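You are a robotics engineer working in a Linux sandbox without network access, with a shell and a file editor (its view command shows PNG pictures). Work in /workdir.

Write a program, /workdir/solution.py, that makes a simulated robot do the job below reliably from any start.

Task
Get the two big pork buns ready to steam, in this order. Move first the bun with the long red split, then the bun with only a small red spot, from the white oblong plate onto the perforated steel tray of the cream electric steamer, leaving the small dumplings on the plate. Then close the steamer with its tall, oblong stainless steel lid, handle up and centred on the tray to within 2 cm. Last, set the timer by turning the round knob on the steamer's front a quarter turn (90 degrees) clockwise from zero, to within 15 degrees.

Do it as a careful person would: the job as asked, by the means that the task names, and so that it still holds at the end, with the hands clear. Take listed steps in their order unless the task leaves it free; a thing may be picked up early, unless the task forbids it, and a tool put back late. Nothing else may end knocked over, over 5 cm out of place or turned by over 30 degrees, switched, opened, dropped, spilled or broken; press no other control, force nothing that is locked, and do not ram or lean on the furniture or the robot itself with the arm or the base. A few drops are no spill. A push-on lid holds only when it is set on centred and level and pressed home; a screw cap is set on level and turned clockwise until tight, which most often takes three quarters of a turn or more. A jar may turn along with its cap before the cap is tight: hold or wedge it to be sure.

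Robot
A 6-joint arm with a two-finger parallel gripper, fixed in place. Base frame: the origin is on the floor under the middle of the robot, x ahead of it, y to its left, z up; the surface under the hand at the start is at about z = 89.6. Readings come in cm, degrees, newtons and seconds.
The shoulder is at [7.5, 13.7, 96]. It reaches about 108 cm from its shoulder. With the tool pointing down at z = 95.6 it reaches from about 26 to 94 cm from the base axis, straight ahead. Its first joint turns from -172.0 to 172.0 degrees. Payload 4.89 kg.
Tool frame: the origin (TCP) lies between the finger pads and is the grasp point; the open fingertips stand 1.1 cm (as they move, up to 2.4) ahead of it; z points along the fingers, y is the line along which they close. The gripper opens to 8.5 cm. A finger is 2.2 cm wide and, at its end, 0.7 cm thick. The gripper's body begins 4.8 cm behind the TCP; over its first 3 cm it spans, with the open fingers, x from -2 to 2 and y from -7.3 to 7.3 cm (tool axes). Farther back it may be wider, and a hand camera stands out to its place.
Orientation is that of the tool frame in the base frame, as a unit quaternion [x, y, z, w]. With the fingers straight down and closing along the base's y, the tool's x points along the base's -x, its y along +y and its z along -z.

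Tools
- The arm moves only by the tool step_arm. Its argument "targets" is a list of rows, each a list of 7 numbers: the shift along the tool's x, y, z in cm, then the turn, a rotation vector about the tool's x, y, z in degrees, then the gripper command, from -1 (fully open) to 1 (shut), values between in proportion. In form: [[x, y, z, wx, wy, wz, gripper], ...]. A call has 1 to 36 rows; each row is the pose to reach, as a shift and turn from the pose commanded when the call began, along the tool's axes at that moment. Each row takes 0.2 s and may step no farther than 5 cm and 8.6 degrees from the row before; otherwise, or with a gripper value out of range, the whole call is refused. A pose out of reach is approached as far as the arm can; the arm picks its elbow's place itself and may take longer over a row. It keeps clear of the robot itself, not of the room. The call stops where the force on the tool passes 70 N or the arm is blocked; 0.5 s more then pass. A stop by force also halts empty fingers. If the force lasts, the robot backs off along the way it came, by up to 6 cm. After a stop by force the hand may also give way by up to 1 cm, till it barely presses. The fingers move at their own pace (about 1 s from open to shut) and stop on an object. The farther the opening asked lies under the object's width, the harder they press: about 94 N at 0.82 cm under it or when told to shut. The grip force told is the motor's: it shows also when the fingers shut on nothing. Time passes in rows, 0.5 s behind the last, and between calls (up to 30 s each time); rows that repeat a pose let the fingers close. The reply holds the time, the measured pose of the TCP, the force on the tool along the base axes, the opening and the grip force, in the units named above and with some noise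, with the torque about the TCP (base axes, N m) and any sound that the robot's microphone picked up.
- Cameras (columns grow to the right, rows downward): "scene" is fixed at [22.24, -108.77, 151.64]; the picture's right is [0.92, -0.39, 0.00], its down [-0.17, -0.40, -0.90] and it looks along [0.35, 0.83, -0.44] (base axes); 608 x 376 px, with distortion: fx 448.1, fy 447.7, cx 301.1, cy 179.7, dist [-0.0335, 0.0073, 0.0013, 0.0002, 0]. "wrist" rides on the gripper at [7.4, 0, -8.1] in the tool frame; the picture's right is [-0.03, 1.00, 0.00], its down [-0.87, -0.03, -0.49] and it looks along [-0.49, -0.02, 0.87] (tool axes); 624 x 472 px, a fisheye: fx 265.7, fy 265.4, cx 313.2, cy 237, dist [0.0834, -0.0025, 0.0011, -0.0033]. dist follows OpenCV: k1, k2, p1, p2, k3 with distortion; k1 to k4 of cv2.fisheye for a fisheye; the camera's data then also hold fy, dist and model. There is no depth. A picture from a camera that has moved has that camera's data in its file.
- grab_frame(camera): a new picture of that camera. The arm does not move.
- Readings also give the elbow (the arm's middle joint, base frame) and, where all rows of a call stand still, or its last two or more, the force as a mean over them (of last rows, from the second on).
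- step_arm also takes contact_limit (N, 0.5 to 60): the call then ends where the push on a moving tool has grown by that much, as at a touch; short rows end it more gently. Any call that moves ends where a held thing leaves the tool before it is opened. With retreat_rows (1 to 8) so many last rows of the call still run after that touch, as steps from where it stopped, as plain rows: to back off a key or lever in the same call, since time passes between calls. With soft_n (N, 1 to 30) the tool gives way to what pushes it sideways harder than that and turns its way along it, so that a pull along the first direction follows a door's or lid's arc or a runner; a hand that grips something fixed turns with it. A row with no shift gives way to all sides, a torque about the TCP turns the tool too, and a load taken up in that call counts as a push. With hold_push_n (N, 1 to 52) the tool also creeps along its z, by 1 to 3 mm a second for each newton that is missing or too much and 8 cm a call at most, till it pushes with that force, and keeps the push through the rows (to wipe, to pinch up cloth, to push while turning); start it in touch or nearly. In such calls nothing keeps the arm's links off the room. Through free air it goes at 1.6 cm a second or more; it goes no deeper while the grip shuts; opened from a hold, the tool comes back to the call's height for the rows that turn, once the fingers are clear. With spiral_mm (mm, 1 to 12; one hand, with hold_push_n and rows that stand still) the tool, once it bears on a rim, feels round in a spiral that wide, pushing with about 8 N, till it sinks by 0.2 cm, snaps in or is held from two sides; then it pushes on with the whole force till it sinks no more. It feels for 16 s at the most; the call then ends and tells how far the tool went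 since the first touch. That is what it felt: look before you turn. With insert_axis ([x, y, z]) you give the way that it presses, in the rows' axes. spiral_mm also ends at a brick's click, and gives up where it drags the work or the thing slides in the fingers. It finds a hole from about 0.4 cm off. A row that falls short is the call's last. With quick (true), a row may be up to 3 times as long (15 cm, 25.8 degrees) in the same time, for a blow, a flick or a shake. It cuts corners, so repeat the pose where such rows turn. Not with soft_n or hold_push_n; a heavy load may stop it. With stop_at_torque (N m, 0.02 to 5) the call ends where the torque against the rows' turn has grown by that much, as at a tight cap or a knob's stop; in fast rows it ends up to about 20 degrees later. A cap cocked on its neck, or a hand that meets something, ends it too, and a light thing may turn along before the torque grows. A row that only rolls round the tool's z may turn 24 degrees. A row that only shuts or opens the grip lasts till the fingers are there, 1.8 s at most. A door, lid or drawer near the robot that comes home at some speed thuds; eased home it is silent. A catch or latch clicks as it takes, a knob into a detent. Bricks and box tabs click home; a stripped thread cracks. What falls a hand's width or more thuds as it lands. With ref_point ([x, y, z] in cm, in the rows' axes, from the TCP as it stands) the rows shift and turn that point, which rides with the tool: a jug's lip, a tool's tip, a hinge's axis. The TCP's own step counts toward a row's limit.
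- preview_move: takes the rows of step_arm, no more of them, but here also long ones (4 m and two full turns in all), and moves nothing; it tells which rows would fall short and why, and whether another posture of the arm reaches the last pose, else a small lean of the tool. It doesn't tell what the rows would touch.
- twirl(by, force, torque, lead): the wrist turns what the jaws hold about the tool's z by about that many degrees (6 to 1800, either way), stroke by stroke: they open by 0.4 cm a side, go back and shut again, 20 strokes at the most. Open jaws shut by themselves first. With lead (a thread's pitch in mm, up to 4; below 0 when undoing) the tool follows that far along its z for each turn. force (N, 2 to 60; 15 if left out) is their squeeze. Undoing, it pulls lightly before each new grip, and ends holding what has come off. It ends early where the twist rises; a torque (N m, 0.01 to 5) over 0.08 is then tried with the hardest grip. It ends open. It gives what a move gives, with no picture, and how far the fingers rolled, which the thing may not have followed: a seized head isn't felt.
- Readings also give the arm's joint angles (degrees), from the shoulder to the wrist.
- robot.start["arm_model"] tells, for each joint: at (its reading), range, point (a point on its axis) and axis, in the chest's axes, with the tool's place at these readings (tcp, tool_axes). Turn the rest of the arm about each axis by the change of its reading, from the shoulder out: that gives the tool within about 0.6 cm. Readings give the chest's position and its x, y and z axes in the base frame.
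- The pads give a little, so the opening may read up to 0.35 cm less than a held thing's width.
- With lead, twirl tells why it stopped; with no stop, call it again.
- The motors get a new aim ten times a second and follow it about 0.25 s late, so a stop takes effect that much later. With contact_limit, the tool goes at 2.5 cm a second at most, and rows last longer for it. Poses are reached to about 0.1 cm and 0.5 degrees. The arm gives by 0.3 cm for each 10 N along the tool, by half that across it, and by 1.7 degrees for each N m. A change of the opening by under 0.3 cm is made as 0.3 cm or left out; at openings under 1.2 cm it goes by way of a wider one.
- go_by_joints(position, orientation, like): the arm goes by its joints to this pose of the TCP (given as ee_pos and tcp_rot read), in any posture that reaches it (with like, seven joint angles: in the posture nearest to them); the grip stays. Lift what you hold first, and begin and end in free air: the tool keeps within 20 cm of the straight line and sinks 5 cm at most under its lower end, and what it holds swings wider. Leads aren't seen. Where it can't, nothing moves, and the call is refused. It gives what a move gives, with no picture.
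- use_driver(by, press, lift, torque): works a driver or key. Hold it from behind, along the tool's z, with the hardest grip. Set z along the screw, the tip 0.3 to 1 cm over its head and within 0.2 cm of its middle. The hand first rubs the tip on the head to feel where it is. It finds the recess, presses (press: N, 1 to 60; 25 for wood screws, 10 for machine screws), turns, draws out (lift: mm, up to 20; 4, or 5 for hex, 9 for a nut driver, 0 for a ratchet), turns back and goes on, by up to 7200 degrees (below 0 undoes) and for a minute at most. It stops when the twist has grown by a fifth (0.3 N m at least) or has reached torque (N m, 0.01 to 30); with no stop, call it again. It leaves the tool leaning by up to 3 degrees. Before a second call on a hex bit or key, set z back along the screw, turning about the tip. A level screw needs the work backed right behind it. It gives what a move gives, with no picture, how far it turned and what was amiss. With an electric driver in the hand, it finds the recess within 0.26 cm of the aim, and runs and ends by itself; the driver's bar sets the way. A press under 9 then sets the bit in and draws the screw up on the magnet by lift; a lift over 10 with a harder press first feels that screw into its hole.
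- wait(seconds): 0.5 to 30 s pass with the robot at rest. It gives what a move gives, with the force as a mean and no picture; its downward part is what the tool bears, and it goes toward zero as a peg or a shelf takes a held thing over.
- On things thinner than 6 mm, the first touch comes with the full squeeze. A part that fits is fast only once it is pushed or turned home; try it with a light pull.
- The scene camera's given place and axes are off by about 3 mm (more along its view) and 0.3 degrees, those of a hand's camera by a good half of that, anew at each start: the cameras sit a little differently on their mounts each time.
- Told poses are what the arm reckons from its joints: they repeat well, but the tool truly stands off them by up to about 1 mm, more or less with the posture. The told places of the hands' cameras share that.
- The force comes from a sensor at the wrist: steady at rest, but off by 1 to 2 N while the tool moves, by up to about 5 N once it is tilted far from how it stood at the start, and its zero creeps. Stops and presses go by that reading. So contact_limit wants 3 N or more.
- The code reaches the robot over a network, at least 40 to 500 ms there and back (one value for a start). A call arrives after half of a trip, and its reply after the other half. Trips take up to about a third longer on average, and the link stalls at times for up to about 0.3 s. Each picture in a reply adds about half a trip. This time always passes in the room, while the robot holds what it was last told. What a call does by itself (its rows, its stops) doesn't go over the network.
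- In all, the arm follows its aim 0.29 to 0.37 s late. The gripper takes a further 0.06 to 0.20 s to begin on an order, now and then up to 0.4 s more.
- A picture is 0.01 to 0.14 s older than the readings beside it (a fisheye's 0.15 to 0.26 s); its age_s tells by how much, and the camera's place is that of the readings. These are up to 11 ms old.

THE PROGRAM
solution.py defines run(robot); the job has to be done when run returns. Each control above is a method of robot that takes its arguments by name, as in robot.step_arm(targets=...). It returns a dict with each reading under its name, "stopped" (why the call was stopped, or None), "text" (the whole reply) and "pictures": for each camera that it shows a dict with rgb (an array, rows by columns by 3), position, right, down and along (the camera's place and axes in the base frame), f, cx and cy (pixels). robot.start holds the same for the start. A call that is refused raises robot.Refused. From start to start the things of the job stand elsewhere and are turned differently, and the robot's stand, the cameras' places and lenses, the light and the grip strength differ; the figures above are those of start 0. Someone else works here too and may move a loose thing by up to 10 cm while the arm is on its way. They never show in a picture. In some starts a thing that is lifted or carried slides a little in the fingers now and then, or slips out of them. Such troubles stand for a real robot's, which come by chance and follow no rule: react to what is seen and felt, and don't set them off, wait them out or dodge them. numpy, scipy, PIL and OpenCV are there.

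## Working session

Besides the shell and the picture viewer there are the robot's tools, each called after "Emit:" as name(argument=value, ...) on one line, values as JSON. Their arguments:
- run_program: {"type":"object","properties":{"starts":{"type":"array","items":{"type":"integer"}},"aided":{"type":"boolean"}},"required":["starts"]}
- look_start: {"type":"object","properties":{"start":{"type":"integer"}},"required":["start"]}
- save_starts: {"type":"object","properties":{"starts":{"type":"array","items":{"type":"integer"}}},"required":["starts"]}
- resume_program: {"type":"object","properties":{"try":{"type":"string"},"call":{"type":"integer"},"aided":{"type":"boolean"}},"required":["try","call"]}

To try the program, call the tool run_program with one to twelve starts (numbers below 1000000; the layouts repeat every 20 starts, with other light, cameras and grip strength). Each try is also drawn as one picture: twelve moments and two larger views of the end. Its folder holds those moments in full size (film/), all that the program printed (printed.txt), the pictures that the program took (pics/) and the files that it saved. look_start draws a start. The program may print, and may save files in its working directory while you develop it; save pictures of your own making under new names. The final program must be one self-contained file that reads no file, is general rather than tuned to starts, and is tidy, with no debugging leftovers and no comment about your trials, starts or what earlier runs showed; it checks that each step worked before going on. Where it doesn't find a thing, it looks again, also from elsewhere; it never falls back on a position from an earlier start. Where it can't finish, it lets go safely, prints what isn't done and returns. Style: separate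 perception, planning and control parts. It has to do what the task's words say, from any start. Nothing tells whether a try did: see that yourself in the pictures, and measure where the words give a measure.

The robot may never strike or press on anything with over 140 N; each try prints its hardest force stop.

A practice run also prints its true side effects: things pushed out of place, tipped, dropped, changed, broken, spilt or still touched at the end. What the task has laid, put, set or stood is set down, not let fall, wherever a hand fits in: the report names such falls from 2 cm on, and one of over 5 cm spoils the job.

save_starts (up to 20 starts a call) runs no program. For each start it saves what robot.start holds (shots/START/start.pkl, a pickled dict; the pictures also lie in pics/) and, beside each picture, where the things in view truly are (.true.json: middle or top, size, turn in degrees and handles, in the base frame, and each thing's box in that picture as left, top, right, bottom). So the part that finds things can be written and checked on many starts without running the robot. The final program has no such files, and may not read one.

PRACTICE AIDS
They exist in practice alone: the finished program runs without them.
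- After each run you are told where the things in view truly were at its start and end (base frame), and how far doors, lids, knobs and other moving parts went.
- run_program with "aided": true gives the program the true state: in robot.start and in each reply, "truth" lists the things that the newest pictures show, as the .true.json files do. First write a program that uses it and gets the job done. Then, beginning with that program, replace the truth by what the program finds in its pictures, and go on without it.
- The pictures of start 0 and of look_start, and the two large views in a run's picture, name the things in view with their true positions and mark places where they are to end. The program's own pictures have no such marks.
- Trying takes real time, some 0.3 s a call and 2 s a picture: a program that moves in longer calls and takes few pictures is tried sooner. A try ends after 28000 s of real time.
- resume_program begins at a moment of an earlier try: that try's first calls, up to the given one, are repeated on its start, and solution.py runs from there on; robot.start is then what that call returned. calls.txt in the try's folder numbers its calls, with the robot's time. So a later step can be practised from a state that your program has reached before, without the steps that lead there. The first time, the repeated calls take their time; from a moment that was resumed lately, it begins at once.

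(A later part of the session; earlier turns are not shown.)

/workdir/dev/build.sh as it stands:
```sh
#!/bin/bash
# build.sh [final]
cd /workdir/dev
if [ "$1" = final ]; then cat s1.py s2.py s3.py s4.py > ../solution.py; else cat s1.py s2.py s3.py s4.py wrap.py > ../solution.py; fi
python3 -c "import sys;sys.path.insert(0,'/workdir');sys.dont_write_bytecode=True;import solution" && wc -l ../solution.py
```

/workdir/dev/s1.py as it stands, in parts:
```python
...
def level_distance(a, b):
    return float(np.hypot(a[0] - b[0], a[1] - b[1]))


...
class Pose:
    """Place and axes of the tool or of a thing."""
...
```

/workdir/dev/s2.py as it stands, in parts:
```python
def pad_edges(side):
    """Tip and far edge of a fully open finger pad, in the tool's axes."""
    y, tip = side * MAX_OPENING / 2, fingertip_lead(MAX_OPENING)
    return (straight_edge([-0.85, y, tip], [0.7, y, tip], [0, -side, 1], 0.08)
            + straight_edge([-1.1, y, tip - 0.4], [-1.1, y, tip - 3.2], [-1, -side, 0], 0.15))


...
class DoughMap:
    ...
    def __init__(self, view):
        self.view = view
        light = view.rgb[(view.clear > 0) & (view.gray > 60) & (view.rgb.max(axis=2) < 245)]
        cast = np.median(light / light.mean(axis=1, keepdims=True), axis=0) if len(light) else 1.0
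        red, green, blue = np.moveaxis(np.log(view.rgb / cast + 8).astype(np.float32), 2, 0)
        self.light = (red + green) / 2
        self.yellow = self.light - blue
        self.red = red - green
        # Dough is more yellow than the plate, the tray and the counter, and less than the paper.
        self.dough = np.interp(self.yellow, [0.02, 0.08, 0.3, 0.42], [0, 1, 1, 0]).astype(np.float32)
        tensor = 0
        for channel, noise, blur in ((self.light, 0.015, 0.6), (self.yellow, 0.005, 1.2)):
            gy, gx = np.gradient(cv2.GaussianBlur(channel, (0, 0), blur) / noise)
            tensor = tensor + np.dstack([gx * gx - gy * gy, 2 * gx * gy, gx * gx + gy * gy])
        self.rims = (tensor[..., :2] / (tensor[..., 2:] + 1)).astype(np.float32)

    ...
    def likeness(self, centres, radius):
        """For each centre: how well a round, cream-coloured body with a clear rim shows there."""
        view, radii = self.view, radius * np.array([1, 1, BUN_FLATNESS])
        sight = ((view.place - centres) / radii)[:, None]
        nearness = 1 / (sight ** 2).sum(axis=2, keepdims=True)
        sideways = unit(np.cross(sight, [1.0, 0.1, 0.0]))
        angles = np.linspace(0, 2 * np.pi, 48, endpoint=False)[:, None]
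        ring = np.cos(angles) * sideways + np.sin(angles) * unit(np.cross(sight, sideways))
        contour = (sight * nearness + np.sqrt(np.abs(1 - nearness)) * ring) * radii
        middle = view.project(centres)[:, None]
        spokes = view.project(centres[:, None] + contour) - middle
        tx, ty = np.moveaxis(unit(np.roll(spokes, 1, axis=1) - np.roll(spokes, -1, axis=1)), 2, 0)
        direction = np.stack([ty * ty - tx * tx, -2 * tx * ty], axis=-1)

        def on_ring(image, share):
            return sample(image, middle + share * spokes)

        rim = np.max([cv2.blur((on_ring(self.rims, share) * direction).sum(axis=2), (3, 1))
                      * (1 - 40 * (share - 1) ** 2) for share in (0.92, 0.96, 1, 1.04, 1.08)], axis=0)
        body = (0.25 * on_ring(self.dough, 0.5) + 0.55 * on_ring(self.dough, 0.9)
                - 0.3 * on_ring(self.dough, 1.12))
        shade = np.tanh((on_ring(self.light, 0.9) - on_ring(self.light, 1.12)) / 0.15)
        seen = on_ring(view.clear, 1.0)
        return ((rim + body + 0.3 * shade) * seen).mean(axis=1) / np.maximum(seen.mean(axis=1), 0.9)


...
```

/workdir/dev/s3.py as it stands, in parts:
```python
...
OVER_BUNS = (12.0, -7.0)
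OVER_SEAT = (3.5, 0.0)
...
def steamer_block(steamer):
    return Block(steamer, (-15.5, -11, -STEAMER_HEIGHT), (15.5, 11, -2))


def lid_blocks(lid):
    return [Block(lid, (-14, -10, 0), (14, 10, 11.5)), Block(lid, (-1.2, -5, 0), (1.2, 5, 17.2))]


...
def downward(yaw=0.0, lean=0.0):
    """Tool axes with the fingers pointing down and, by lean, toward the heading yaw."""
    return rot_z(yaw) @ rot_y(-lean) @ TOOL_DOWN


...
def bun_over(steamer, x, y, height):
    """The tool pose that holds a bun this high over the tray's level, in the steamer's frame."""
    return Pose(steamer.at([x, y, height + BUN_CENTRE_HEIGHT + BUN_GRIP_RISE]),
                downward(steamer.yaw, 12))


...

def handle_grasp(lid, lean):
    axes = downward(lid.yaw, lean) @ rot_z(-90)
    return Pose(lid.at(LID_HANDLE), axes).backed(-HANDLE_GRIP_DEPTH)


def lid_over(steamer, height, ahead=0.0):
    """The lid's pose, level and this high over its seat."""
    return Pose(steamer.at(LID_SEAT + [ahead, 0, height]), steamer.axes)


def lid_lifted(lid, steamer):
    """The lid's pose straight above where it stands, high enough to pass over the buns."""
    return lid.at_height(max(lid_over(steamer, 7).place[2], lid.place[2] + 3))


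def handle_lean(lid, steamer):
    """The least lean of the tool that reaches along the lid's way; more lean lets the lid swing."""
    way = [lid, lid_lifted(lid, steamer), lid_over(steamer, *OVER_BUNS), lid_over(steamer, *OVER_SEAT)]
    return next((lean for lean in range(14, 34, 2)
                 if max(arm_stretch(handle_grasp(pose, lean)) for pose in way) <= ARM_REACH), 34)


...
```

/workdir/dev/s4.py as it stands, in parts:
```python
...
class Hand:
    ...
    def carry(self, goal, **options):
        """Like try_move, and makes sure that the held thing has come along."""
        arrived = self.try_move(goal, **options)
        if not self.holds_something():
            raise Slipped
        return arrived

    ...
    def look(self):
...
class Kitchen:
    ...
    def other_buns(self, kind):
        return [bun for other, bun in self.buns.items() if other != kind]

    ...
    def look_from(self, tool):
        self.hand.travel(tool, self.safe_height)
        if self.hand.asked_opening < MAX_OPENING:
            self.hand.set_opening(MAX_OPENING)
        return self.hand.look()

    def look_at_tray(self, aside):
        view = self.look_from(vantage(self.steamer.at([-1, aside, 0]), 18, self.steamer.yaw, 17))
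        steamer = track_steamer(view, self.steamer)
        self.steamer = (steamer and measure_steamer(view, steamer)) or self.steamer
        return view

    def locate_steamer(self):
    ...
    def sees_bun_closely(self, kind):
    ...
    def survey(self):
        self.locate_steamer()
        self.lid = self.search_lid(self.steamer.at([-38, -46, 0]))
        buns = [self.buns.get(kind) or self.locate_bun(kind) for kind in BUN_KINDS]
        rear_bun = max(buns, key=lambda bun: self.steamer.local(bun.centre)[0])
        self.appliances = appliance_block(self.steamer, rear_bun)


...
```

```bash
cd /workdir/dev && cat s4.py
```

```text
# ======================================================================================
# Control: the hand
# ======================================================================================

class Failure(Exception):
    """A step of the job cannot be done."""


class Slipped(Exception):
    """The thing that was carried has left the fingers."""


class Hand:
    """Moves the tool, works the gripper and takes pictures."""

    def __init__(self, robot):
        self.robot, self.reading = robot, robot.start
        self.asked_opening = MAX_OPENING
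        self.mounts = []

    @property
    def tool(self):
        return Pose(np.array(self.reading["ee_pos"], float),
                    Rotation.from_quat(self.reading["tcp_rot"]).as_matrix())

    @property
    def opening(self):
        return self.reading["grip_width"]

    @property
    def load(self):
        return -self.reading["ft_force"][2]

    def _step(self, rows, **limits):
        grip = 1 - 2 * self.asked_opening / MAX_OPENING
        self.reading = self.robot.step_arm(targets=[[*row, grip] for row in rows.tolist()], **limits)

    def try_move(self, goal, step=4.0, turn=8.0, **limits):
        """Go straight to the goal, easing in and out; tells whether the tool got there."""
        shift, spin = self.tool.local(goal.place), rot_vector(self.tool.axes.T @ goal.axes)
        count = np.ceil(max(np.linalg.norm(shift) / step, np.linalg.norm(spin) / turn))
        count = int(np.clip(count, 1, 34))
        shares = np.cumsum([0.5] + [1.0] * (count - 1) + [0.5, 0.0]) / count
        self._step(np.outer(shares, [*shift, *spin]), **limits)
        return not self.reading["stopped"] and np.linalg.norm(self.tool.place - goal.place) < 1.5

    def move(self, goal, **options):
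        if not self.try_move(goal, **options):
            raise Failure(f"the arm fell short ({self.reading['stopped'] or 'out of reach'})")

    def carry(self, goal, **options):
        """Like try_move, and makes sure that the held thing has come along."""
        arrived = self.try_move(goal, **options)
        if not self.holds_something():
            raise Slipped
        return arrived

    def rise(self, height):
        if self.tool.place[2] < height - 0.3:
            self.move(within_reach(self.tool.at_height(height)))

    def travel(self, goal, safe_height):
        """Go to the goal, keeping above safe_height while moving across."""
        self.rise(safe_height)
        self.move(within_reach(goal.at_height(max(safe_height, goal.place[2]))))
        if goal.place[2] < safe_height:
            self.move(goal, step=2.5)

    def flip_wrist(self, goal):
        """Go to the goal in the posture that points the tool ahead with the camera on top."""
        self.reading = self.robot.go_by_joints(
            position=goal.place.tolist(),
            orientation=Rotation.from_matrix(goal.axes).as_quat().tolist(),
            like=[self.reading["joint angles"][0], 0, 0, 120, 20, -90, 0])

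    def set_opening(self, width):
        self.asked_opening = float(width)
        self._step(np.zeros((2, 6)))

    def squeeze(self, width, force):
        """Tighten the grip on a rigid thing of this width, step by step, until it has this force."""
        for opening in (width - 0.35, width - 0.7, 0.0):
            if opening < self.asked_opening and self.reading["finger_force"] < force:
                self.set_opening(opening)

    def let_go(self, opening):
        self.set_opening(opening)
        self.move(self.tool.backed(6), step=2.0)

    def holds_something(self):
        """Whether the fingers press on anything; a light grip takes several readings to tell."""
        if "left the tool" in (self.reading["stopped"] or "") or self.opening < 1:
            return False
        for _ in range(6):
            if self.reading["finger_force"] > 0.45:
                return True
            self.reading = self.robot.wait(seconds=0.5)
        return False

    def look(self):
        self.reading = self.robot.wait(seconds=0.5)
        picture = self.robot.grab_frame(camera="wrist")["pictures"]["wrist"]
        if min(self.asked_opening, self.opening) > MAX_OPENING - 0.1 and len(self.mounts) < 7:
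            mount = measure_mount(picture, self.tool)
            self.mounts += [] if mount is None else [mount]
        mount = np.median(self.mounts, axis=0) if self.mounts else np.zeros(3)
        return View(picture, self.tool, self.opening, mount)


# ======================================================================================
# Control: looking about
# ======================================================================================

class Kitchen:
    """Where the things were last seen, and the looking about that finds them."""

    def __init__(self, hand):
        self.hand = hand
        self.steamer = self.lid = self.appliances = self.first_bun_view = None
        self.buns = {}
        self.fallen_buns = set()

    @property
    def counter(self):
        return self.steamer.place[2] - STEAMER_HEIGHT if self.steamer else ROUGH_COUNTER_HEIGHT

    @property
    def safe_height(self):
        """A height that clears everything; a lid whose place is unknown may be on the steamer."""
        lid_foot = self.lid.place[2] if self.lid else self.counter + STEAMER_HEIGHT + 2
        return max(self.counter + TRAVEL_HEIGHT, lid_foot + LID_HANDLE[2] + 5)

    def other_buns(self, kind):
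        return [bun for other, bun in self.buns.items() if other != kind]

    def blocks_around(self, kind):
        blocks = [steamer_block(self.steamer), self.appliances, *map(bun_block, self.other_buns(kind))]
        return blocks + (lid_blocks(self.lid) if self.lid else [])

    def look_from(self, tool):
        self.hand.travel(tool, self.safe_height)
        if self.hand.asked_opening < MAX_OPENING:
            self.hand.set_opening(MAX_OPENING)
        return self.hand.look()

    def look_at_tray(self, aside):
        view = self.look_from(vantage(self.steamer.at([-1, aside, 0]), 18, self.steamer.yaw, 17))
        steamer = track_steamer(view, self.steamer)
        self.steamer = (steamer and measure_steamer(view, steamer)) or self.steamer
        return view

    def locate_steamer(self):
        for bearing, lean in ((-3, 30), (-25, 30), (18, 30), (-12, 10), (-45, 30)):
            heading = rot_z(bearing)
            view = self.look_from(Pose(heading @ [66, 0, self.counter + 38], downward(bearing, lean)))
            guess = find_steamer(view, heading @ [80, 0, self.counter + STEAMER_HEIGHT], 24)
            if guess:
                view = self.look_from(vantage(guess.at([-1, 0, 0]), 18, guess.yaw, 17))
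                self.steamer = measure_steamer(view, guess)
                if self.steamer:
                    return
        raise Failure("the steamer was not found")

    def search_lid(self, near):
        """Search the counter and the steamer's top for the lid, nearest places first; or None."""
        places = [(np.array([x, y, self.counter]), 38, 0)
                  for x, y in ((46, -46), (46, -20), (42, -62), (50, 3), (60, -30))]
        places.append((self.steamer.at(LID_SEAT), 30, 20))
        for middle, height, lean in sorted(places, key=lambda place: level_distance(place[0], near)):
            lid = find_lid(self.look_from(vantage(middle, height, lean=lean)), middle, 30)
            if lid:
                return lid
        return None

    def locate_lid(self):
        """See the lid from close above, where it was last seen or else after a search."""
        for _ in range(3):
            self.lid = self.lid or self.search_lid(self.hand.tool.place)
            if self.lid:
                grasp = handle_grasp(self.lid, handle_lean(self.lid, self.steamer))
                view = self.look_from(grasp.backed(8))
                self.lid = measure_lid(view, self.lid) or find_lid(view, self.lid.place, 12)
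            if self.lid:
                return self.lid
        raise Failure("the lid was not found standing handle up")

    def sees_bun(self, view, kind):
        """Record the buns that the view shows; tells whether this one is among them."""
        seen = name_buns(find_buns(view, self.steamer))
        self.buns.update(seen)
        self.first_bun_view = self.first_bun_view or view
        if kind in seen or kind not in self.fallen_buns:
            return kind in seen
        bun = find_tumbled_bun(view, self.first_bun_view, self.steamer, self.buns[kind].centre,
                               self.other_buns(kind))
        self.buns[kind] = bun or self.buns[kind]
        return bun is not None

    def sees_bun_closely(self, kind):
        for aside in (4, -5):
            centre = self.buns[kind].centre
            if centre[2] > self.steamer.place[2]:
                view = self.look_at_tray(min(aside, 0))
            else:
                view = self.look_from(vantage(centre + [-5, aside, 0], 22.5, self.steamer.yaw))
            if self.sees_bun(view, kind) and level_distance(self.buns[kind].centre, centre) < 12:
                return True
        return False

    def locate_bun(self, kind):
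        """See the bun from close above, where it was last seen or else after a search."""
        if kind in self.buns and self.sees_bun_closely(kind):
            return self.buns[kind]
        for x, y in ((68, -28), (66, -44), (62, -10), (52, -28), (56, 8), (78, -8)):
            view = self.look_from(vantage(np.array([x, y, self.counter]), 32, lean=8))
            if self.sees_bun(view, kind) and self.sees_bun_closely(kind):
                return self.buns[kind]
        raise Failure(f"{kind.name} was not found")

    def survey(self):
        self.locate_steamer()
        self.lid = self.search_lid(self.steamer.at([-38, -46, 0]))
        buns = [self.buns.get(kind) or self.locate_bun(kind) for kind in BUN_KINDS]
        rear_bun = max(buns, key=lambda bun: self.steamer.local(bun.centre)[0])
        self.appliances = appliance_block(self.steamer, rear_bun)


# ======================================================================================
# Control: the steps of the job
# ======================================================================================

ATTEMPTS = 6
TIMER_GOAL = 90.0


def pick_bun(kitchen, kind, grasp, deeper):
    """Close the fingers gently on the bun; tells whether they hold it."""
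    hand = kitchen.hand

    def still_there():
        bun = fit_bun(DoughMap(hand.look()), kitchen.buns[kind].centre, 1.2)
        if bun.likeness > LEAST_LIKENESS:
            kitchen.buns[kind] = bun
        return bun.likeness > LEAST_LIKENESS

    def reaches(goal, **options):
        return hand.try_move(goal, **options) or hand.tool.local(goal.place)[2] < 0.4 + deeper

    hand.travel(grasp.backed(12), kitchen.safe_height)
    if reaches(grasp.backed(5.5), contact_limit=6) and still_there():
        grasp = replace(grasp, place=kitchen.buns[kind].centre + (BUN_GRIP_RISE - deeper) * UP)
        hand.set_opening(kind.loose)
        if (reaches(grasp.backed(3), contact_limit=6)
                and reaches(grasp, step=0.35, contact_limit=3.5) and still_there()):
            hand.set_opening(kind.snug)
            if hand.holds_something():
                return True
    hand.let_go(kind.loose)
    return False


def place_bun(kitchen, kind, deeper):
    """Carry the held bun low over the tray and set it down."""
    hand = kitchen.hand

    def bring(goal):
        if not hand.carry(within_reach(goal), step=2.0):
            raise Failure(f"the way of {kind.name} is blocked")

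    try:
        for waypoint in bun_way(hand.tool, kitchen.steamer):
            bring(waypoint)
        kitchen.steamer = track_steamer(hand.look(), kitchen.steamer) or kitchen.steamer
        bring(bun_over(kitchen.steamer, kind.slot, 0, 3.5))
        hand.carry(bun_over(kitchen.steamer, kind.slot, 0, -0.1 - deeper), step=0.3, contact_limit=3.5)
    finally:
        below = hand.tool.at_height(resting_height(kitchen.steamer, hand.tool.place))
        kitchen.buns[kind] = replace(kitchen.buns[kind], centre=below.place)
    hand.let_go(kind.loose + 0.3)


def load_bun(kitchen, kind):
    """Move the bun onto the tray, taking it anew until it is set down and seen there."""
    failed_grasps = []
    for attempt in range(ATTEMPTS):
        bun = kitchen.locate_bun(kind)
        grasp = bun_grasp(bun, kitchen.steamer.yaw, kitchen.blocks_around(kind), failed_grasps)
        deeper = 0.4 if attempt else 0.0
        if not pick_bun(kitchen, kind, grasp, deeper):
            failed_grasps.append(grasp)
            continue
        try:
            place_bun(kitchen, kind, deeper)
        except Slipped:
            kitchen.fallen_buns.add(kind)
            continue
        if lies_on_tray(kitchen.locate_bun(kind), kitchen.steamer):
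            return
    raise Failure(f"{kind.name} could not be carried over")


def pick_lid(kitchen, force):
    """Take the lid by its handle; tells whether the fingers hold it."""
    hand = kitchen.hand
    lean = handle_lean(kitchen.lid, kitchen.steamer)

    def still_there():
        lid = measure_lid(hand.look(), kitchen.lid)
        stayed = lid and level_distance(lid.at(LID_HANDLE), kitchen.lid.at(LID_HANDLE)) < 0.8
        kitchen.lid = lid or kitchen.lid
        return stayed

    if not (hand.try_move(handle_grasp(kitchen.lid, lean).backed(4.5), step=2.0) and still_there()):
        return False
    hand.set_opening(6)
    if hand.try_move(handle_grasp(kitchen.lid, lean), contact_limit=6) and still_there():
        hand.squeeze(HANDLE_WIDTH, force)
        if hand.holds_something():
            return True
    hand.let_go(7)
    return False


def carry_lid(kitchen, goal, **options):
    """Move the held lid toward a pose; tells whether it got there."""
    start = kitchen.hand.tool
    arrived = kitchen.hand.carry(carried(start, kitchen.lid, goal), **options)
    kitchen.lid = carried(kitchen.lid, start, kitchen.hand.tool)
    return arrived


def sees_held_lid(kitchen, view):
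    """Record how the lid hangs in the fingers; tells whether the view shows it."""
    lid = measure_held_lid(view, kitchen.lid)
    kitchen.lid = lid or kitchen.lid
    return lid is not None


def seat_lid(kitchen):
    """Lower the lid until it rests; where it stops short of its seat, line it up anew."""
    steamer = kitchen.steamer
    for tries_left in (2, 1, 0):
        carry_lid(kitchen, lid_over(steamer, *OVER_SEAT), step=1.0, turn=2.0)
        sees_held_lid(kitchen, kitchen.hand.look())
        carry_lid(kitchen, lid_over(steamer, 2.5), step=0.5, turn=2.0, contact_limit=8)
        carry_lid(kitchen, lid_over(steamer, -1), step=0.3, contact_limit=8)
        if kitchen.lid.place[2] < lid_over(steamer, 0.6).place[2] or not tries_left:
            return
        carry_lid(kitchen, kitchen.lid.shifted(1.5 * UP), step=1.0)


def place_lid(kitchen):
    """Carry the held lid into its seat, or back to where it stood if the way fails."""
    hand, home = kitchen.hand, kitchen.lid

    def swing_to(goal):
        return carry_lid(kitchen, goal, step=2.0, turn=4.0)

    carry_lid(kitchen, home.shifted(1.5 * UP), step=0.75)
    hand.squeeze(HANDLE_WIDTH, 3.5 * hand.load)
    way = [lid_lifted(home, kitchen.steamer)]
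    swing_to(way[0])
    if level_distance(home.place, kitchen.steamer.place) > 15:
        way.append(lid_over(kitchen.steamer, *BEFORE_STEAMER))
        swing_to(way[1])
        view = hand.look()
        kitchen.steamer = track_steamer(view, kitchen.steamer, TRAY_REAR) or kitchen.steamer
        sees_held_lid(kitchen, view)
    if swing_to(lid_over(kitchen.steamer, *OVER_BUNS)) and sees_held_lid(kitchen, hand.look()):
        seat_lid(kitchen)
    else:
        for goal in [*reversed(way), home.shifted(6 * UP)]:
            swing_to(goal)
        carry_lid(kitchen, home.shifted(-UP), step=0.4, contact_limit=8)
    hand.let_go(7)


def close_lid(kitchen):
    for kind in BUN_KINDS:
        if not lies_on_tray(kitchen.locate_bun(kind), kitchen.steamer):
            load_bun(kitchen, kind)
    for attempt in range(ATTEMPTS):
        kitchen.locate_lid()
        try:
            if pick_lid(kitchen, force=25 + 5 * attempt):
                place_lid(kitchen)
                if is_seated(kitchen.locate_lid(), kitchen.steamer, 0.2 if attempt < 3 else 0.5):
                    return
        except Slipped:
            kitchen.lid = None
            kitchen.hand.let_go(7)
    raise Failure("the lid could not be seated")


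def timer_reading(kitchen):
    """Face the knob, refine its place and read it."""
    for distance, aside, above in ((4.5, 0, 0), (8, -3, 1), (6, 2, 0), (11, 0, 3)):
        kitchen.hand.move(knob_pose(kitchen.steamer, distance, 0, aside, above), contact_limit=10)
        view = kitchen.hand.look()
        steamer = measure_panel(view, kitchen.steamer)
        angle = read_timer(view, steamer) if steamer else None
        if angle is not None:
            kitchen.steamer = steamer
            return angle
    raise Failure("the timer's knob could not be read")


def turn_knob(kitchen, angle):
    hand, steamer = kitchen.hand, kitchen.steamer
    hand.move(knob_pose(steamer, 4, -angle / 2), contact_limit=10)
    if hand.try_move(knob_pose(steamer, 1.0, -angle / 2), step=0.5, contact_limit=6):
        hand.squeeze(KNOB_WIDTH, 12)
        if hand.holds_something():
            hand.try_move(knob_pose(steamer, 1.0, angle / 2), turn=5.0)
    hand.let_go(KNOB_WIDTH + 1.9)


def set_timer(kitchen):
    hand, steamer = kitchen.hand, kitchen.steamer
    hand.travel(Pose(steamer.at([-32, 0, 22]), downward(steamer.yaw)), kitchen.safe_height)
    hand.set_opening(KNOB_WIDTH + 1.9)
    hand.flip_wrist(knob_pose(steamer, 13, above=14))
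    for _ in range(ATTEMPTS):
        missing = TIMER_GOAL - timer_reading(kitchen)
        if abs(missing) < 7:
            hand.move(knob_pose(kitchen.steamer, 14, above=12), step=2.0)
            return
        turn_knob(kitchen, float(np.clip(missing, -100, 100)))
    raise Failure("the knob could not be turned to its mark")


def let_go_safely(kitchen):
    """Set what the hand holds down on whatever is under it, open the fingers and draw back."""
    hand = kitchen.hand
    if hand.holds_something():
        hand.try_move(hand.tool.at_height(kitchen.counter + 3), step=0.4, contact_limit=4)
    hand.let_go(7.5)
    hand.rise(kitchen.safe_height)


def run(robot):
    kitchen = Kitchen(Hand(robot))
    steps = [(f"move {SPLIT_BUN.name} onto the tray", lambda: load_bun(kitchen, SPLIT_BUN)),
             (f"move {SPOT_BUN.name} onto the tray", lambda: load_bun(kitchen, SPOT_BUN)),
             ("close the steamer", lambda: close_lid(kitchen)),
             ("set the timer", lambda: set_timer(kitchen))]
    try:
        kitchen.survey()
        while steps:
            steps[0][1]()
            print("Done:", steps.pop(0)[0])
    except (Failure, robot.Refused) as trouble:
        print(f"Stopped: {trouble}. Not done: {'; '.join(name for name, _ in steps)}.")
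        with suppress(Failure, robot.Refused):
            let_go_safely(kitchen)
```

```bash
cd /workdir/dev && ./build.sh final && awk 'length>100{print FILENAME": "FNR": "length}' s1.py s2.py s3.py s4.py; python3 -m pyflakes ../solution.py 2>&1 | head; python3 - <<'E'
import ast,re
src=open('/workdir/solution.py').read()
t=ast.parse(src)
names=set()
for n in ast.walk(t):
    if isinstance(n,(ast.FunctionDef,ast.ClassDef)): names.add(n.name)
for n in t.body:
    if isinstance(n,ast.Assign):
        for x in n.targets: names.add(x.id)
    if isinstance(n,(ast.Import,ast.ImportFrom)):
        for a in n.names: names.add(a.asname or a.name)
for k in sorted(names):
    c=len(re.findall(r'\b'+k+r'\b',src))
    if c<2: print('unused',k)
for n in ast.walk(t):
    if isinstance(n,(ast.FunctionDef,ast.ClassDef)) and not ast.get_docstring(n) and n.end_lineno-n.lineno>5: print('nodoc',n.name,n.end_lineno-n.lineno)
E
grep -n -B3 -A1 "^# =====" ../solution.py | grep -v "^--" | head -60
```

```text
1255 ../solution.py
s2.py: 166: 101
s2.py: 202: 102
s3.py: 165: 103
s4.py: 36: 101
s4.py: 81: 101
s4.py: 137: 103
s4.py: 155: 102
s4.py: 169: 101
s4.py: 275: 103
python3.13: No module named pyflakes
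unused __add__
nodoc close_lid 14
nodoc turn_knob 7
nodoc set_timer 11
nodoc run 14
nodoc __init__ 9
nodoc __init__ 14
nodoc cost 7
nodoc look 7
nodoc locate_steamer 10
nodoc sees_bun_closely 9
10-import numpy as np
11-from scipy.spatial.transform import Rotation
12-
13:# ======================================================================================
14-# Geometry
15:# ======================================================================================
16-
92-        return float(np.degrees(np.arccos(np.clip(self.axes[2, 2], -1, 1))))
93-
94-
95:# ======================================================================================
96-# Perception: pictures
97:# ======================================================================================
98-
166-    return np.asarray(middle, float) + np.stack([x, y, np.zeros_like(x)], axis=-1)
167-
168-
169:# ======================================================================================
170-# Perception: outlines of rigid things
171:# ======================================================================================
172-
360-    return offset if fit.support > 0.85 and np.linalg.norm(offset) < 1.2 else None
361-
362-
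363:# ======================================================================================
364-# Perception: the steamer
365:# ======================================================================================
366-
423-    return float(wrap(np.degrees(np.arctan2(right, up))) - POINTER_AT_ZERO)
424-
425-
426:# ======================================================================================
427-# Perception: the lid
428:# ======================================================================================
429-
474-    return handle and Pose(handle.at(-LID_HANDLE), handle.axes)
475-
476-
477:# ======================================================================================
478-# Perception: the buns
479:# ======================================================================================
480-
611-    return None
612-
613-
614:# ======================================================================================
615-# Planning
616:# ======================================================================================
617-
798-                axes @ downward(0, 80) @ rot_z(180))
799-
800-
801:# ======================================================================================
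802-# Control: the hand
803:# ======================================================================================
804-
907-        return View(picture, self.tool, self.opening, mount)
908-
909-
910:# ======================================================================================
```

```bash
cd /workdir/dev && mkdir -p bak_v14 && cp s?.py bak_v14/ && python3 - <<'E'
def sub(f, pairs):
    s=open(f).read()
    for a,b in pairs:
        assert s.count(a)==1,(f,a,s.count(a))
        s=s.replace(a,b)
    open(f,'w').write(s)
H="# ======================================================================================\n"
sub('s2.py',[
("def pad_edges(side):", H+"# Perception: the camera's mount\n"+H+"\ndef pad_edges(side):"),
("        self.dough = np.interp(self.yellow, [0.02, 0.08, 0.3, 0.42], [0, 1, 1, 0]).astype(np.float32)\n",
 "        self.dough = np.float32(np.interp(self.yellow, [0.02, 0.08, 0.3, 0.42], [0, 1, 1, 0]))\n"),
("""        rim = np.max([cv2.blur((on_ring(self.rims, share) * direction).sum(axis=2), (3, 1))
                      * (1 - 40 * (share - 1) ** 2) for share in (0.92, 0.96, 1, 1.04, 1.08)], axis=0)
""","""        rim = np.max([cv2.blur((on_ring(self.rims, share) * direction).sum(axis=2), (3, 1))
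                      * (1 - 40 * (share - 1) ** 2)
                      for share in (0.92, 0.96, 1, 1.04, 1.08)], axis=0)
"""),
])
sub('s3.py',[
("""    way = [lid, lid_lifted(lid, steamer), lid_over(steamer, *OVER_BUNS), lid_over(steamer, *OVER_SEAT)]
""","""    way = [lid, lid_lifted(lid, steamer), lid_over(steamer, *OVER_BUNS),
           lid_over(steamer, *OVER_SEAT)]
"""),
("""def handle_grasp(lid, lean):
""","""def handle_grasp(lid, lean):
    \"\"\"The tool pose that takes the lid across its handle.\"\"\"
"""),
])
sub('s4.py',[
("""        self.reading = self.robot.step_arm(targets=[[*row, grip] for row in rows.tolist()], **limits)
""","""        targets = [[*row, grip] for row in rows.tolist()]
        self.reading = self.robot.step_arm(targets=targets, **limits)
"""),
("""\"\"\"Tighten the grip on a rigid thing of this width, step by step, until it has this force.\"\"\"""",
 """\"\"\"Tighten the grip on a rigid thing of this width in steps, until it has this force.\"\"\""""),
("""        blocks = [steamer_block(self.steamer), self.appliances, *map(bun_block, self.other_buns(kind))]
        return blocks + (lid_blocks(self.lid) if self.lid else [])
""","""        return [steamer_block(self.steamer), self.appliances,
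                *map(bun_block, self.other_buns(kind)), *(lid_blocks(self.lid) if self.lid else [])]
"""),
("""            view = self.look_from(Pose(heading @ [66, 0, self.counter + 38], downward(bearing, lean)))
""","""            lookout = Pose(heading @ [66, 0, self.counter + 38], downward(bearing, lean))
            view = self.look_from(lookout)
"""),
("""        for middle, height, lean in sorted(places, key=lambda place: level_distance(place[0], near)):
""","""        places.sort(key=lambda place: level_distance(place[0], near))
        for middle, height, lean in places:
"""),
("""        hand.carry(bun_over(kitchen.steamer, kind.slot, 0, -0.1 - deeper), step=0.3, contact_limit=3.5)
""","""        on_tray = bun_over(kitchen.steamer, kind.slot, 0, -0.1 - deeper)
        hand.carry(on_tray, step=0.3, contact_limit=3.5)
"""),
("""    def look(self):
""","""    def look(self):
        \"\"\"A view from the hand at rest; open fingers also show how the camera sits.\"\"\"
"""),
("""    def look_at_tray(self, aside):
""","""    def look_at_tray(self, aside):
        \"\"\"A close view of the tray, which also brings the steamer's pose up to date.\"\"\"
"""),
("""    def locate_steamer(self):
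""","""    def locate_steamer(self):
        \"\"\"Search for the steamer in several directions, then measure it from close above.\"\"\"
"""),
("""    def sees_bun_closely(self, kind):
""","""    def sees_bun_closely(self, kind):
        \"\"\"Look from two sides where the bun was last seen; tells whether it lies near there.\"\"\"
"""),
("""    def survey(self):
""","""    def survey(self):
        \"\"\"Find the steamer, the lid and both buns before anything is touched.\"\"\"
"""),
("""def close_lid(kitchen):
""","""def close_lid(kitchen):
    \"\"\"With both buns seen on the tray, put the lid on, anew until it is seen to be seated.\"\"\"
"""),
("""def turn_knob(kitchen, angle):
""","""def turn_knob(kitchen, angle):
    \"\"\"Pinch the knob, roll it clockwise by this angle and let go.\"\"\"
"""),
("""def set_timer(kitchen):
""","""def set_timer(kitchen):
    \"\"\"Turn the knob until its pointer is seen to stand a quarter turn from zero.\"\"\"
"""),
("""def run(robot):
""","""def run(robot):
    \"\"\"Do the steps of the job in their order; where one fails, stop and tell what is left.\"\"\"
"""),
])
E
./build.sh final && awk 'length>100{print FILENAME": "FNR": "length}' s1.py s2.py s3.py s4.py; sed -n 335,352p ../solution.py
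```

```text
1275 ../solution.py
    return Fit(moved(x), float(confirmed.sum() / max(match.in_view.sum(), 0.4 * len(confirmed))))


def best_fit(view, outline, guesses, least_support, **limits):
    """The pose that fits best when starting from these guesses; None if none fits well."""
    fits = [fit_outline(view, outline, guess, **limits) for guess in guesses]
    best = max(fits, key=lambda fit: fit.support)
    return best.pose if best.support >= least_support else None


# ======================================================================================
# Perception: the camera's mount
# ======================================================================================

def pad_edges(side):
    """Tip and far edge of a fully open finger pad, in the tool's axes."""
    y, tip = side * MAX_OPENING / 2, fingertip_lead(MAX_OPENING)
    return (straight_edge([-0.85, y, tip], [0.7, y, tip], [0, -side, 1], 0.08)
```

Emit:
run_program(starts=[100,101])

```text
start 100: the program ran to its end; ended at 237 s after 131 calls; force stops 0; side effects: none; picture: runs/015_start100/film.png
truly, at the start (base frame, cm): split pork bun middle [69.5, -22.8, 91.8]; steaming tray top [84.1, 1.1, 102.3], turned 93.0 degrees; round pork bun middle [75.4, -22.6, 91.7]; stainless steel steamer lid middle [46.7, -57.8, 98.2], turned 13.0 degrees; steamer timer knob middle [68.0, 3.8, 96.9], turned to 0.0 degrees (shut 0.0, open 270.0)
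truly, at the end (base frame, cm): stainless steel steamer lid middle [83.8, 1.1, 109.9], turned 93.0 degrees; steamer timer knob middle [67.9, 3.8, 96.9], turned to 89.9 degrees (shut 0.0, open 270.0); keep-warm button middle [69.0, -1.4, 95.1], slid to -0.0 (shut 0.0, open 0.2); start button middle [69.2, -4.9, 95.1], slid to -0.0 (shut 0.0, open 0.2); food steamer middle [84.0, 1.1, 95.8], turned -87.0 degrees; top left unit drawer middle [59.7, -12.3, 76.6], slid to 0.0 (shut 0.0, open 47.5); blue-striped tea towel middle [86.8, 1.8, 89.7], its own corners [[61.8, 14.5, 89.6], [62.0, 13.9, 89.8], [109.9, 17.3, 89.7], [109.8, 17.5, 89.6]], 51% lying open; left browning dial middle [82.0, -22.0, 100.3], turned to 48.0 degrees (shut 0.0, open 240.0); left reheat button middle [82.4, -21.0, 94.7], slid to -0.0 (shut 0.0, open 0.2); shumai dumpling middle [72.4, -27.9, 91.3]; oblong dumpling plate middle [73.1, -27.4, 90.7], turned -84.0 degrees; shumai dumpling middle [70.1, -30.2, 91.3]; baking paper middle [73.1, -29.6, 90.2], its own corners [[67.0, -22.4, 90.3], [68.6, -37.8, 90.8], [79.1, -36.8, 90.6], [77.6, -21.3, 90.2]], 100% lying open; shumai dumpling middle [76.2, -28.1, 91.1]; left frozen button middle [82.8, -24.1, 94.7], slid to -0.0 (shut 0.0, open 0.2); shumai dumpling middle [73.3, -31.2, 91.4]
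truly, parts that move: steamer timer knob turns from 0 (shut) to 270 (open) degrees: 0 at the start, 0 to 89.9 on the way, 89.9 at the end; start button slides from 0 (shut) to 2 (open) mm: -0 at the start, -0 to -0 on the way, -0 at the end; keep-warm button slides from 0 (shut) to 2 (open) mm: -0 at the start, -0 to -0 on the way, -0 at the end; left browning dial turns from 0 (shut) to 240 (open) degrees: 48 at the start, 48 to 48 on the way, 48 at the end; left reheat button slides from 0 (shut) to 2 (open) mm: -0 at the start, -0 to -0 on the way, -0 at the end; left frozen button slides from 0 (shut) to 2 (open) mm: -0 at the start, -0 to -0 on the way, -0 at the end; left toaster lever slides from 0 (shut) to 64 (open) mm: -0 at the start, -0 to -0 on the way, -0 at the end; left stop button slides from 0 (shut) to 2 (open) mm: -0 at the start, -0 to -0 on the way, -0 at the end
Done: move the bun with the long split onto the tray
Done: move the bun with the small spot onto the tray
Done: close the steamer
Done: set the timer

start 101: the program ran to its end; ended at 245 s after 128 calls; force stops 0; side effects: none; picture: runs/015_start101/film.png
truly, at the start (base frame, cm): split pork bun middle [70.7, -33.1, 92.0]; steaming tray top [86.8, -10.3, 102.4], turned 89.0 degrees; round pork bun middle [76.5, -33.3, 91.8]; stainless steel steamer lid middle [48.9, -46.6, 98.3], turned 2.0 degrees; steamer timer knob middle [71.0, -6.4, 97.0], turned to 0.0 degrees (shut 0.0, open 270.0)
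truly, at the end (base frame, cm): stainless steel steamer lid middle [86.6, -10.3, 110.0], turned 89.0 degrees; steamer timer knob middle [70.9, -6.5, 97.0], turned to 90.5 degrees (shut 0.0, open 270.0); keep-warm button middle [71.7, -11.7, 95.2], slid to -0.0 (shut 0.0, open 0.2); start button middle [71.6, -15.2, 95.2], slid to -0.0 (shut 0.0, open 0.2); food steamer middle [86.7, -10.3, 95.9], turned -91.0 degrees; top left unit drawer middle [61.6, -22.0, 76.7], slid to 0.0 (shut 0.0, open 47.5); blue-striped tea towel middle [89.6, -9.7, 89.8], its own corners [[65.6, 4.6, 89.7], [65.7, 4.1, 89.9], [113.7, 4.1, 89.8], [113.6, 4.4, 89.7]], 51% lying open; left browning dial middle [83.2, -33.2, 100.4], turned to 48.0 degrees (shut 0.0, open 240.0); left reheat button middle [83.7, -32.2, 94.8], slid to -0.0 (shut 0.0, open 0.2); shumai dumpling middle [73.2, -38.4, 91.4]; oblong dumpling plate middle [74.0, -37.9, 90.8], turned -88.0 degrees; shumai dumpling middle [70.8, -40.5, 91.4]; baking paper middle [73.8, -40.2, 90.3], its own corners [[68.2, -32.5, 90.4], [68.8, -48.1, 90.8], [79.3, -47.8, 90.6], [78.8, -32.2, 90.3]], 100% lying open; left frozen button middle [83.8, -35.4, 94.8], slid to -0.0 (shut 0.0, open 0.2); shumai dumpling middle [77.0, -38.8, 91.3]; shumai dumpling middle [73.9, -41.8, 91.5]
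truly, parts that move: steamer timer knob turns from 0 (shut) to 270 (open) degrees: 0 at the start, 0 to 90.5 on the way, 90.5 at the end; keep-warm button slides from 0 (shut) to 2 (open) mm: -0 at the start, -0 to -0 on the way, -0 at the end; start button slides from 0 (shut) to 2 (open) mm: -0 at the start, -0 to -0 on the way, -0 at the end; left browning dial turns from 0 (shut) to 240 (open) degrees: 48 at the start, 48 to 48 on the way, 48 at the end; left toaster lever slides from 0 (shut) to 64 (open) mm: -0 at the start, -0 to -0 on the way, -0 at the end; left reheat button slides from 0 (shut) to 2 (open) mm: -0 at the start, -0 to -0 on the way, -0 at the end; left frozen button slides from 0 (shut) to 2 (open) mm: -0 at the start, -0 to -0 on the way, -0 at the end; left stop button slides from 0 (shut) to 2 (open) mm: -0 at the start, -0 to -0 on the way, -0 at the end
Done: move the bun with the long split onto the tray
Done: move the bun with the small spot onto the tray
Done: close the steamer
Done: set the timer
```

View /workdir/runs/015_start100/film.png

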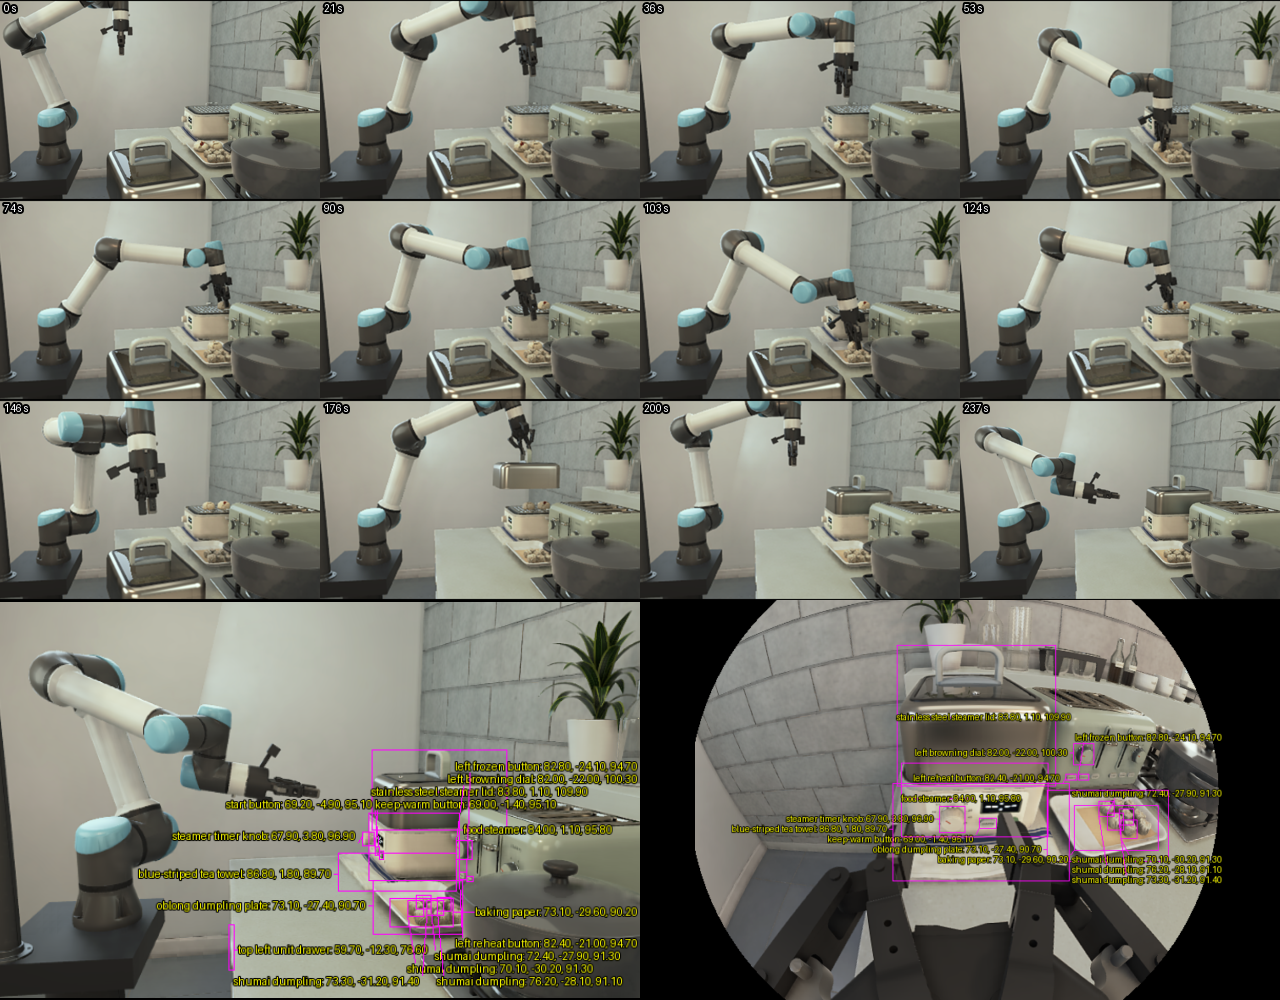

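```bash
cd /workdir/runs/015_start100 && ls; ls pics | head -80 | tr '\n' ' '; ls pics | wc -l; head -30 calls.txt
```

```text
calls.txt
film
film.png
pics
printed.txt
solution.py
000_scene.json 000_scene.png 000_wrist.json 000_wrist.png 003_wrist.json 003_wrist.png 008_wrist.json 008_wrist.png 013_wrist.json 013_wrist.png 017_wrist.json 017_wrist.png 020_wrist.json 020_wrist.png 024_wrist.json 024_wrist.png 027_wrist.json 027_wrist.png 034_wrist.json 034_wrist.png 040_wrist.json 040_wrist.png 049_wrist.json 049_wrist.png 061_wrist.json 061_wrist.png 065_wrist.json 065_wrist.png 071_wrist.json 071_wrist.png 078_wrist.json 078_wrist.png 087_wrist.json 087_wrist.png 098_wrist.json 098_wrist.png 101_wrist.json 101_wrist.png 105_wrist.json 105_wrist.png 108_wrist.json 108_wrist.png 112_wrist.json 112_wrist.png 117_wrist.json 117_wrist.png 125_wrist.json 125_wrist.png 129_wrist.json 129_wrist.png 132_wrist.json 132_wrist.png 141_wrist.json 141_wrist.png 149_wrist.json 149_wrist.png 159_wrist.json 159_wrist.png 58
1 2.8 s step_arm
2 3.9 s wait
3 4.1 s grab_frame
4 6.4 s step_arm
5 8.2 s step_arm
6 9.4 s wait
7 9.6 s grab_frame
8 11.3 s step_arm
9 15.4 s step_arm
10 16.5 s wait
11 16.6 s grab_frame
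12 20.2 s step_arm
13 21.3 s wait
14 21.4 s grab_frame
15 24.8 s step_arm
16 26.0 s wait
17 26.1 s grab_frame
18 29.5 s step_arm
19 30.7 s wait
20 30.8 s grab_frame
21 32.8 s step_arm
22 34.0 s wait
23 34.1 s grab_frame
24 35.9 s step_arm
25 38.0 s step_arm
26 41.6 s step_arm
27 42.8 s wait
28 42.9 s grab_frame
29 45.0 s step_arm
30 47.0 s step_arm
```

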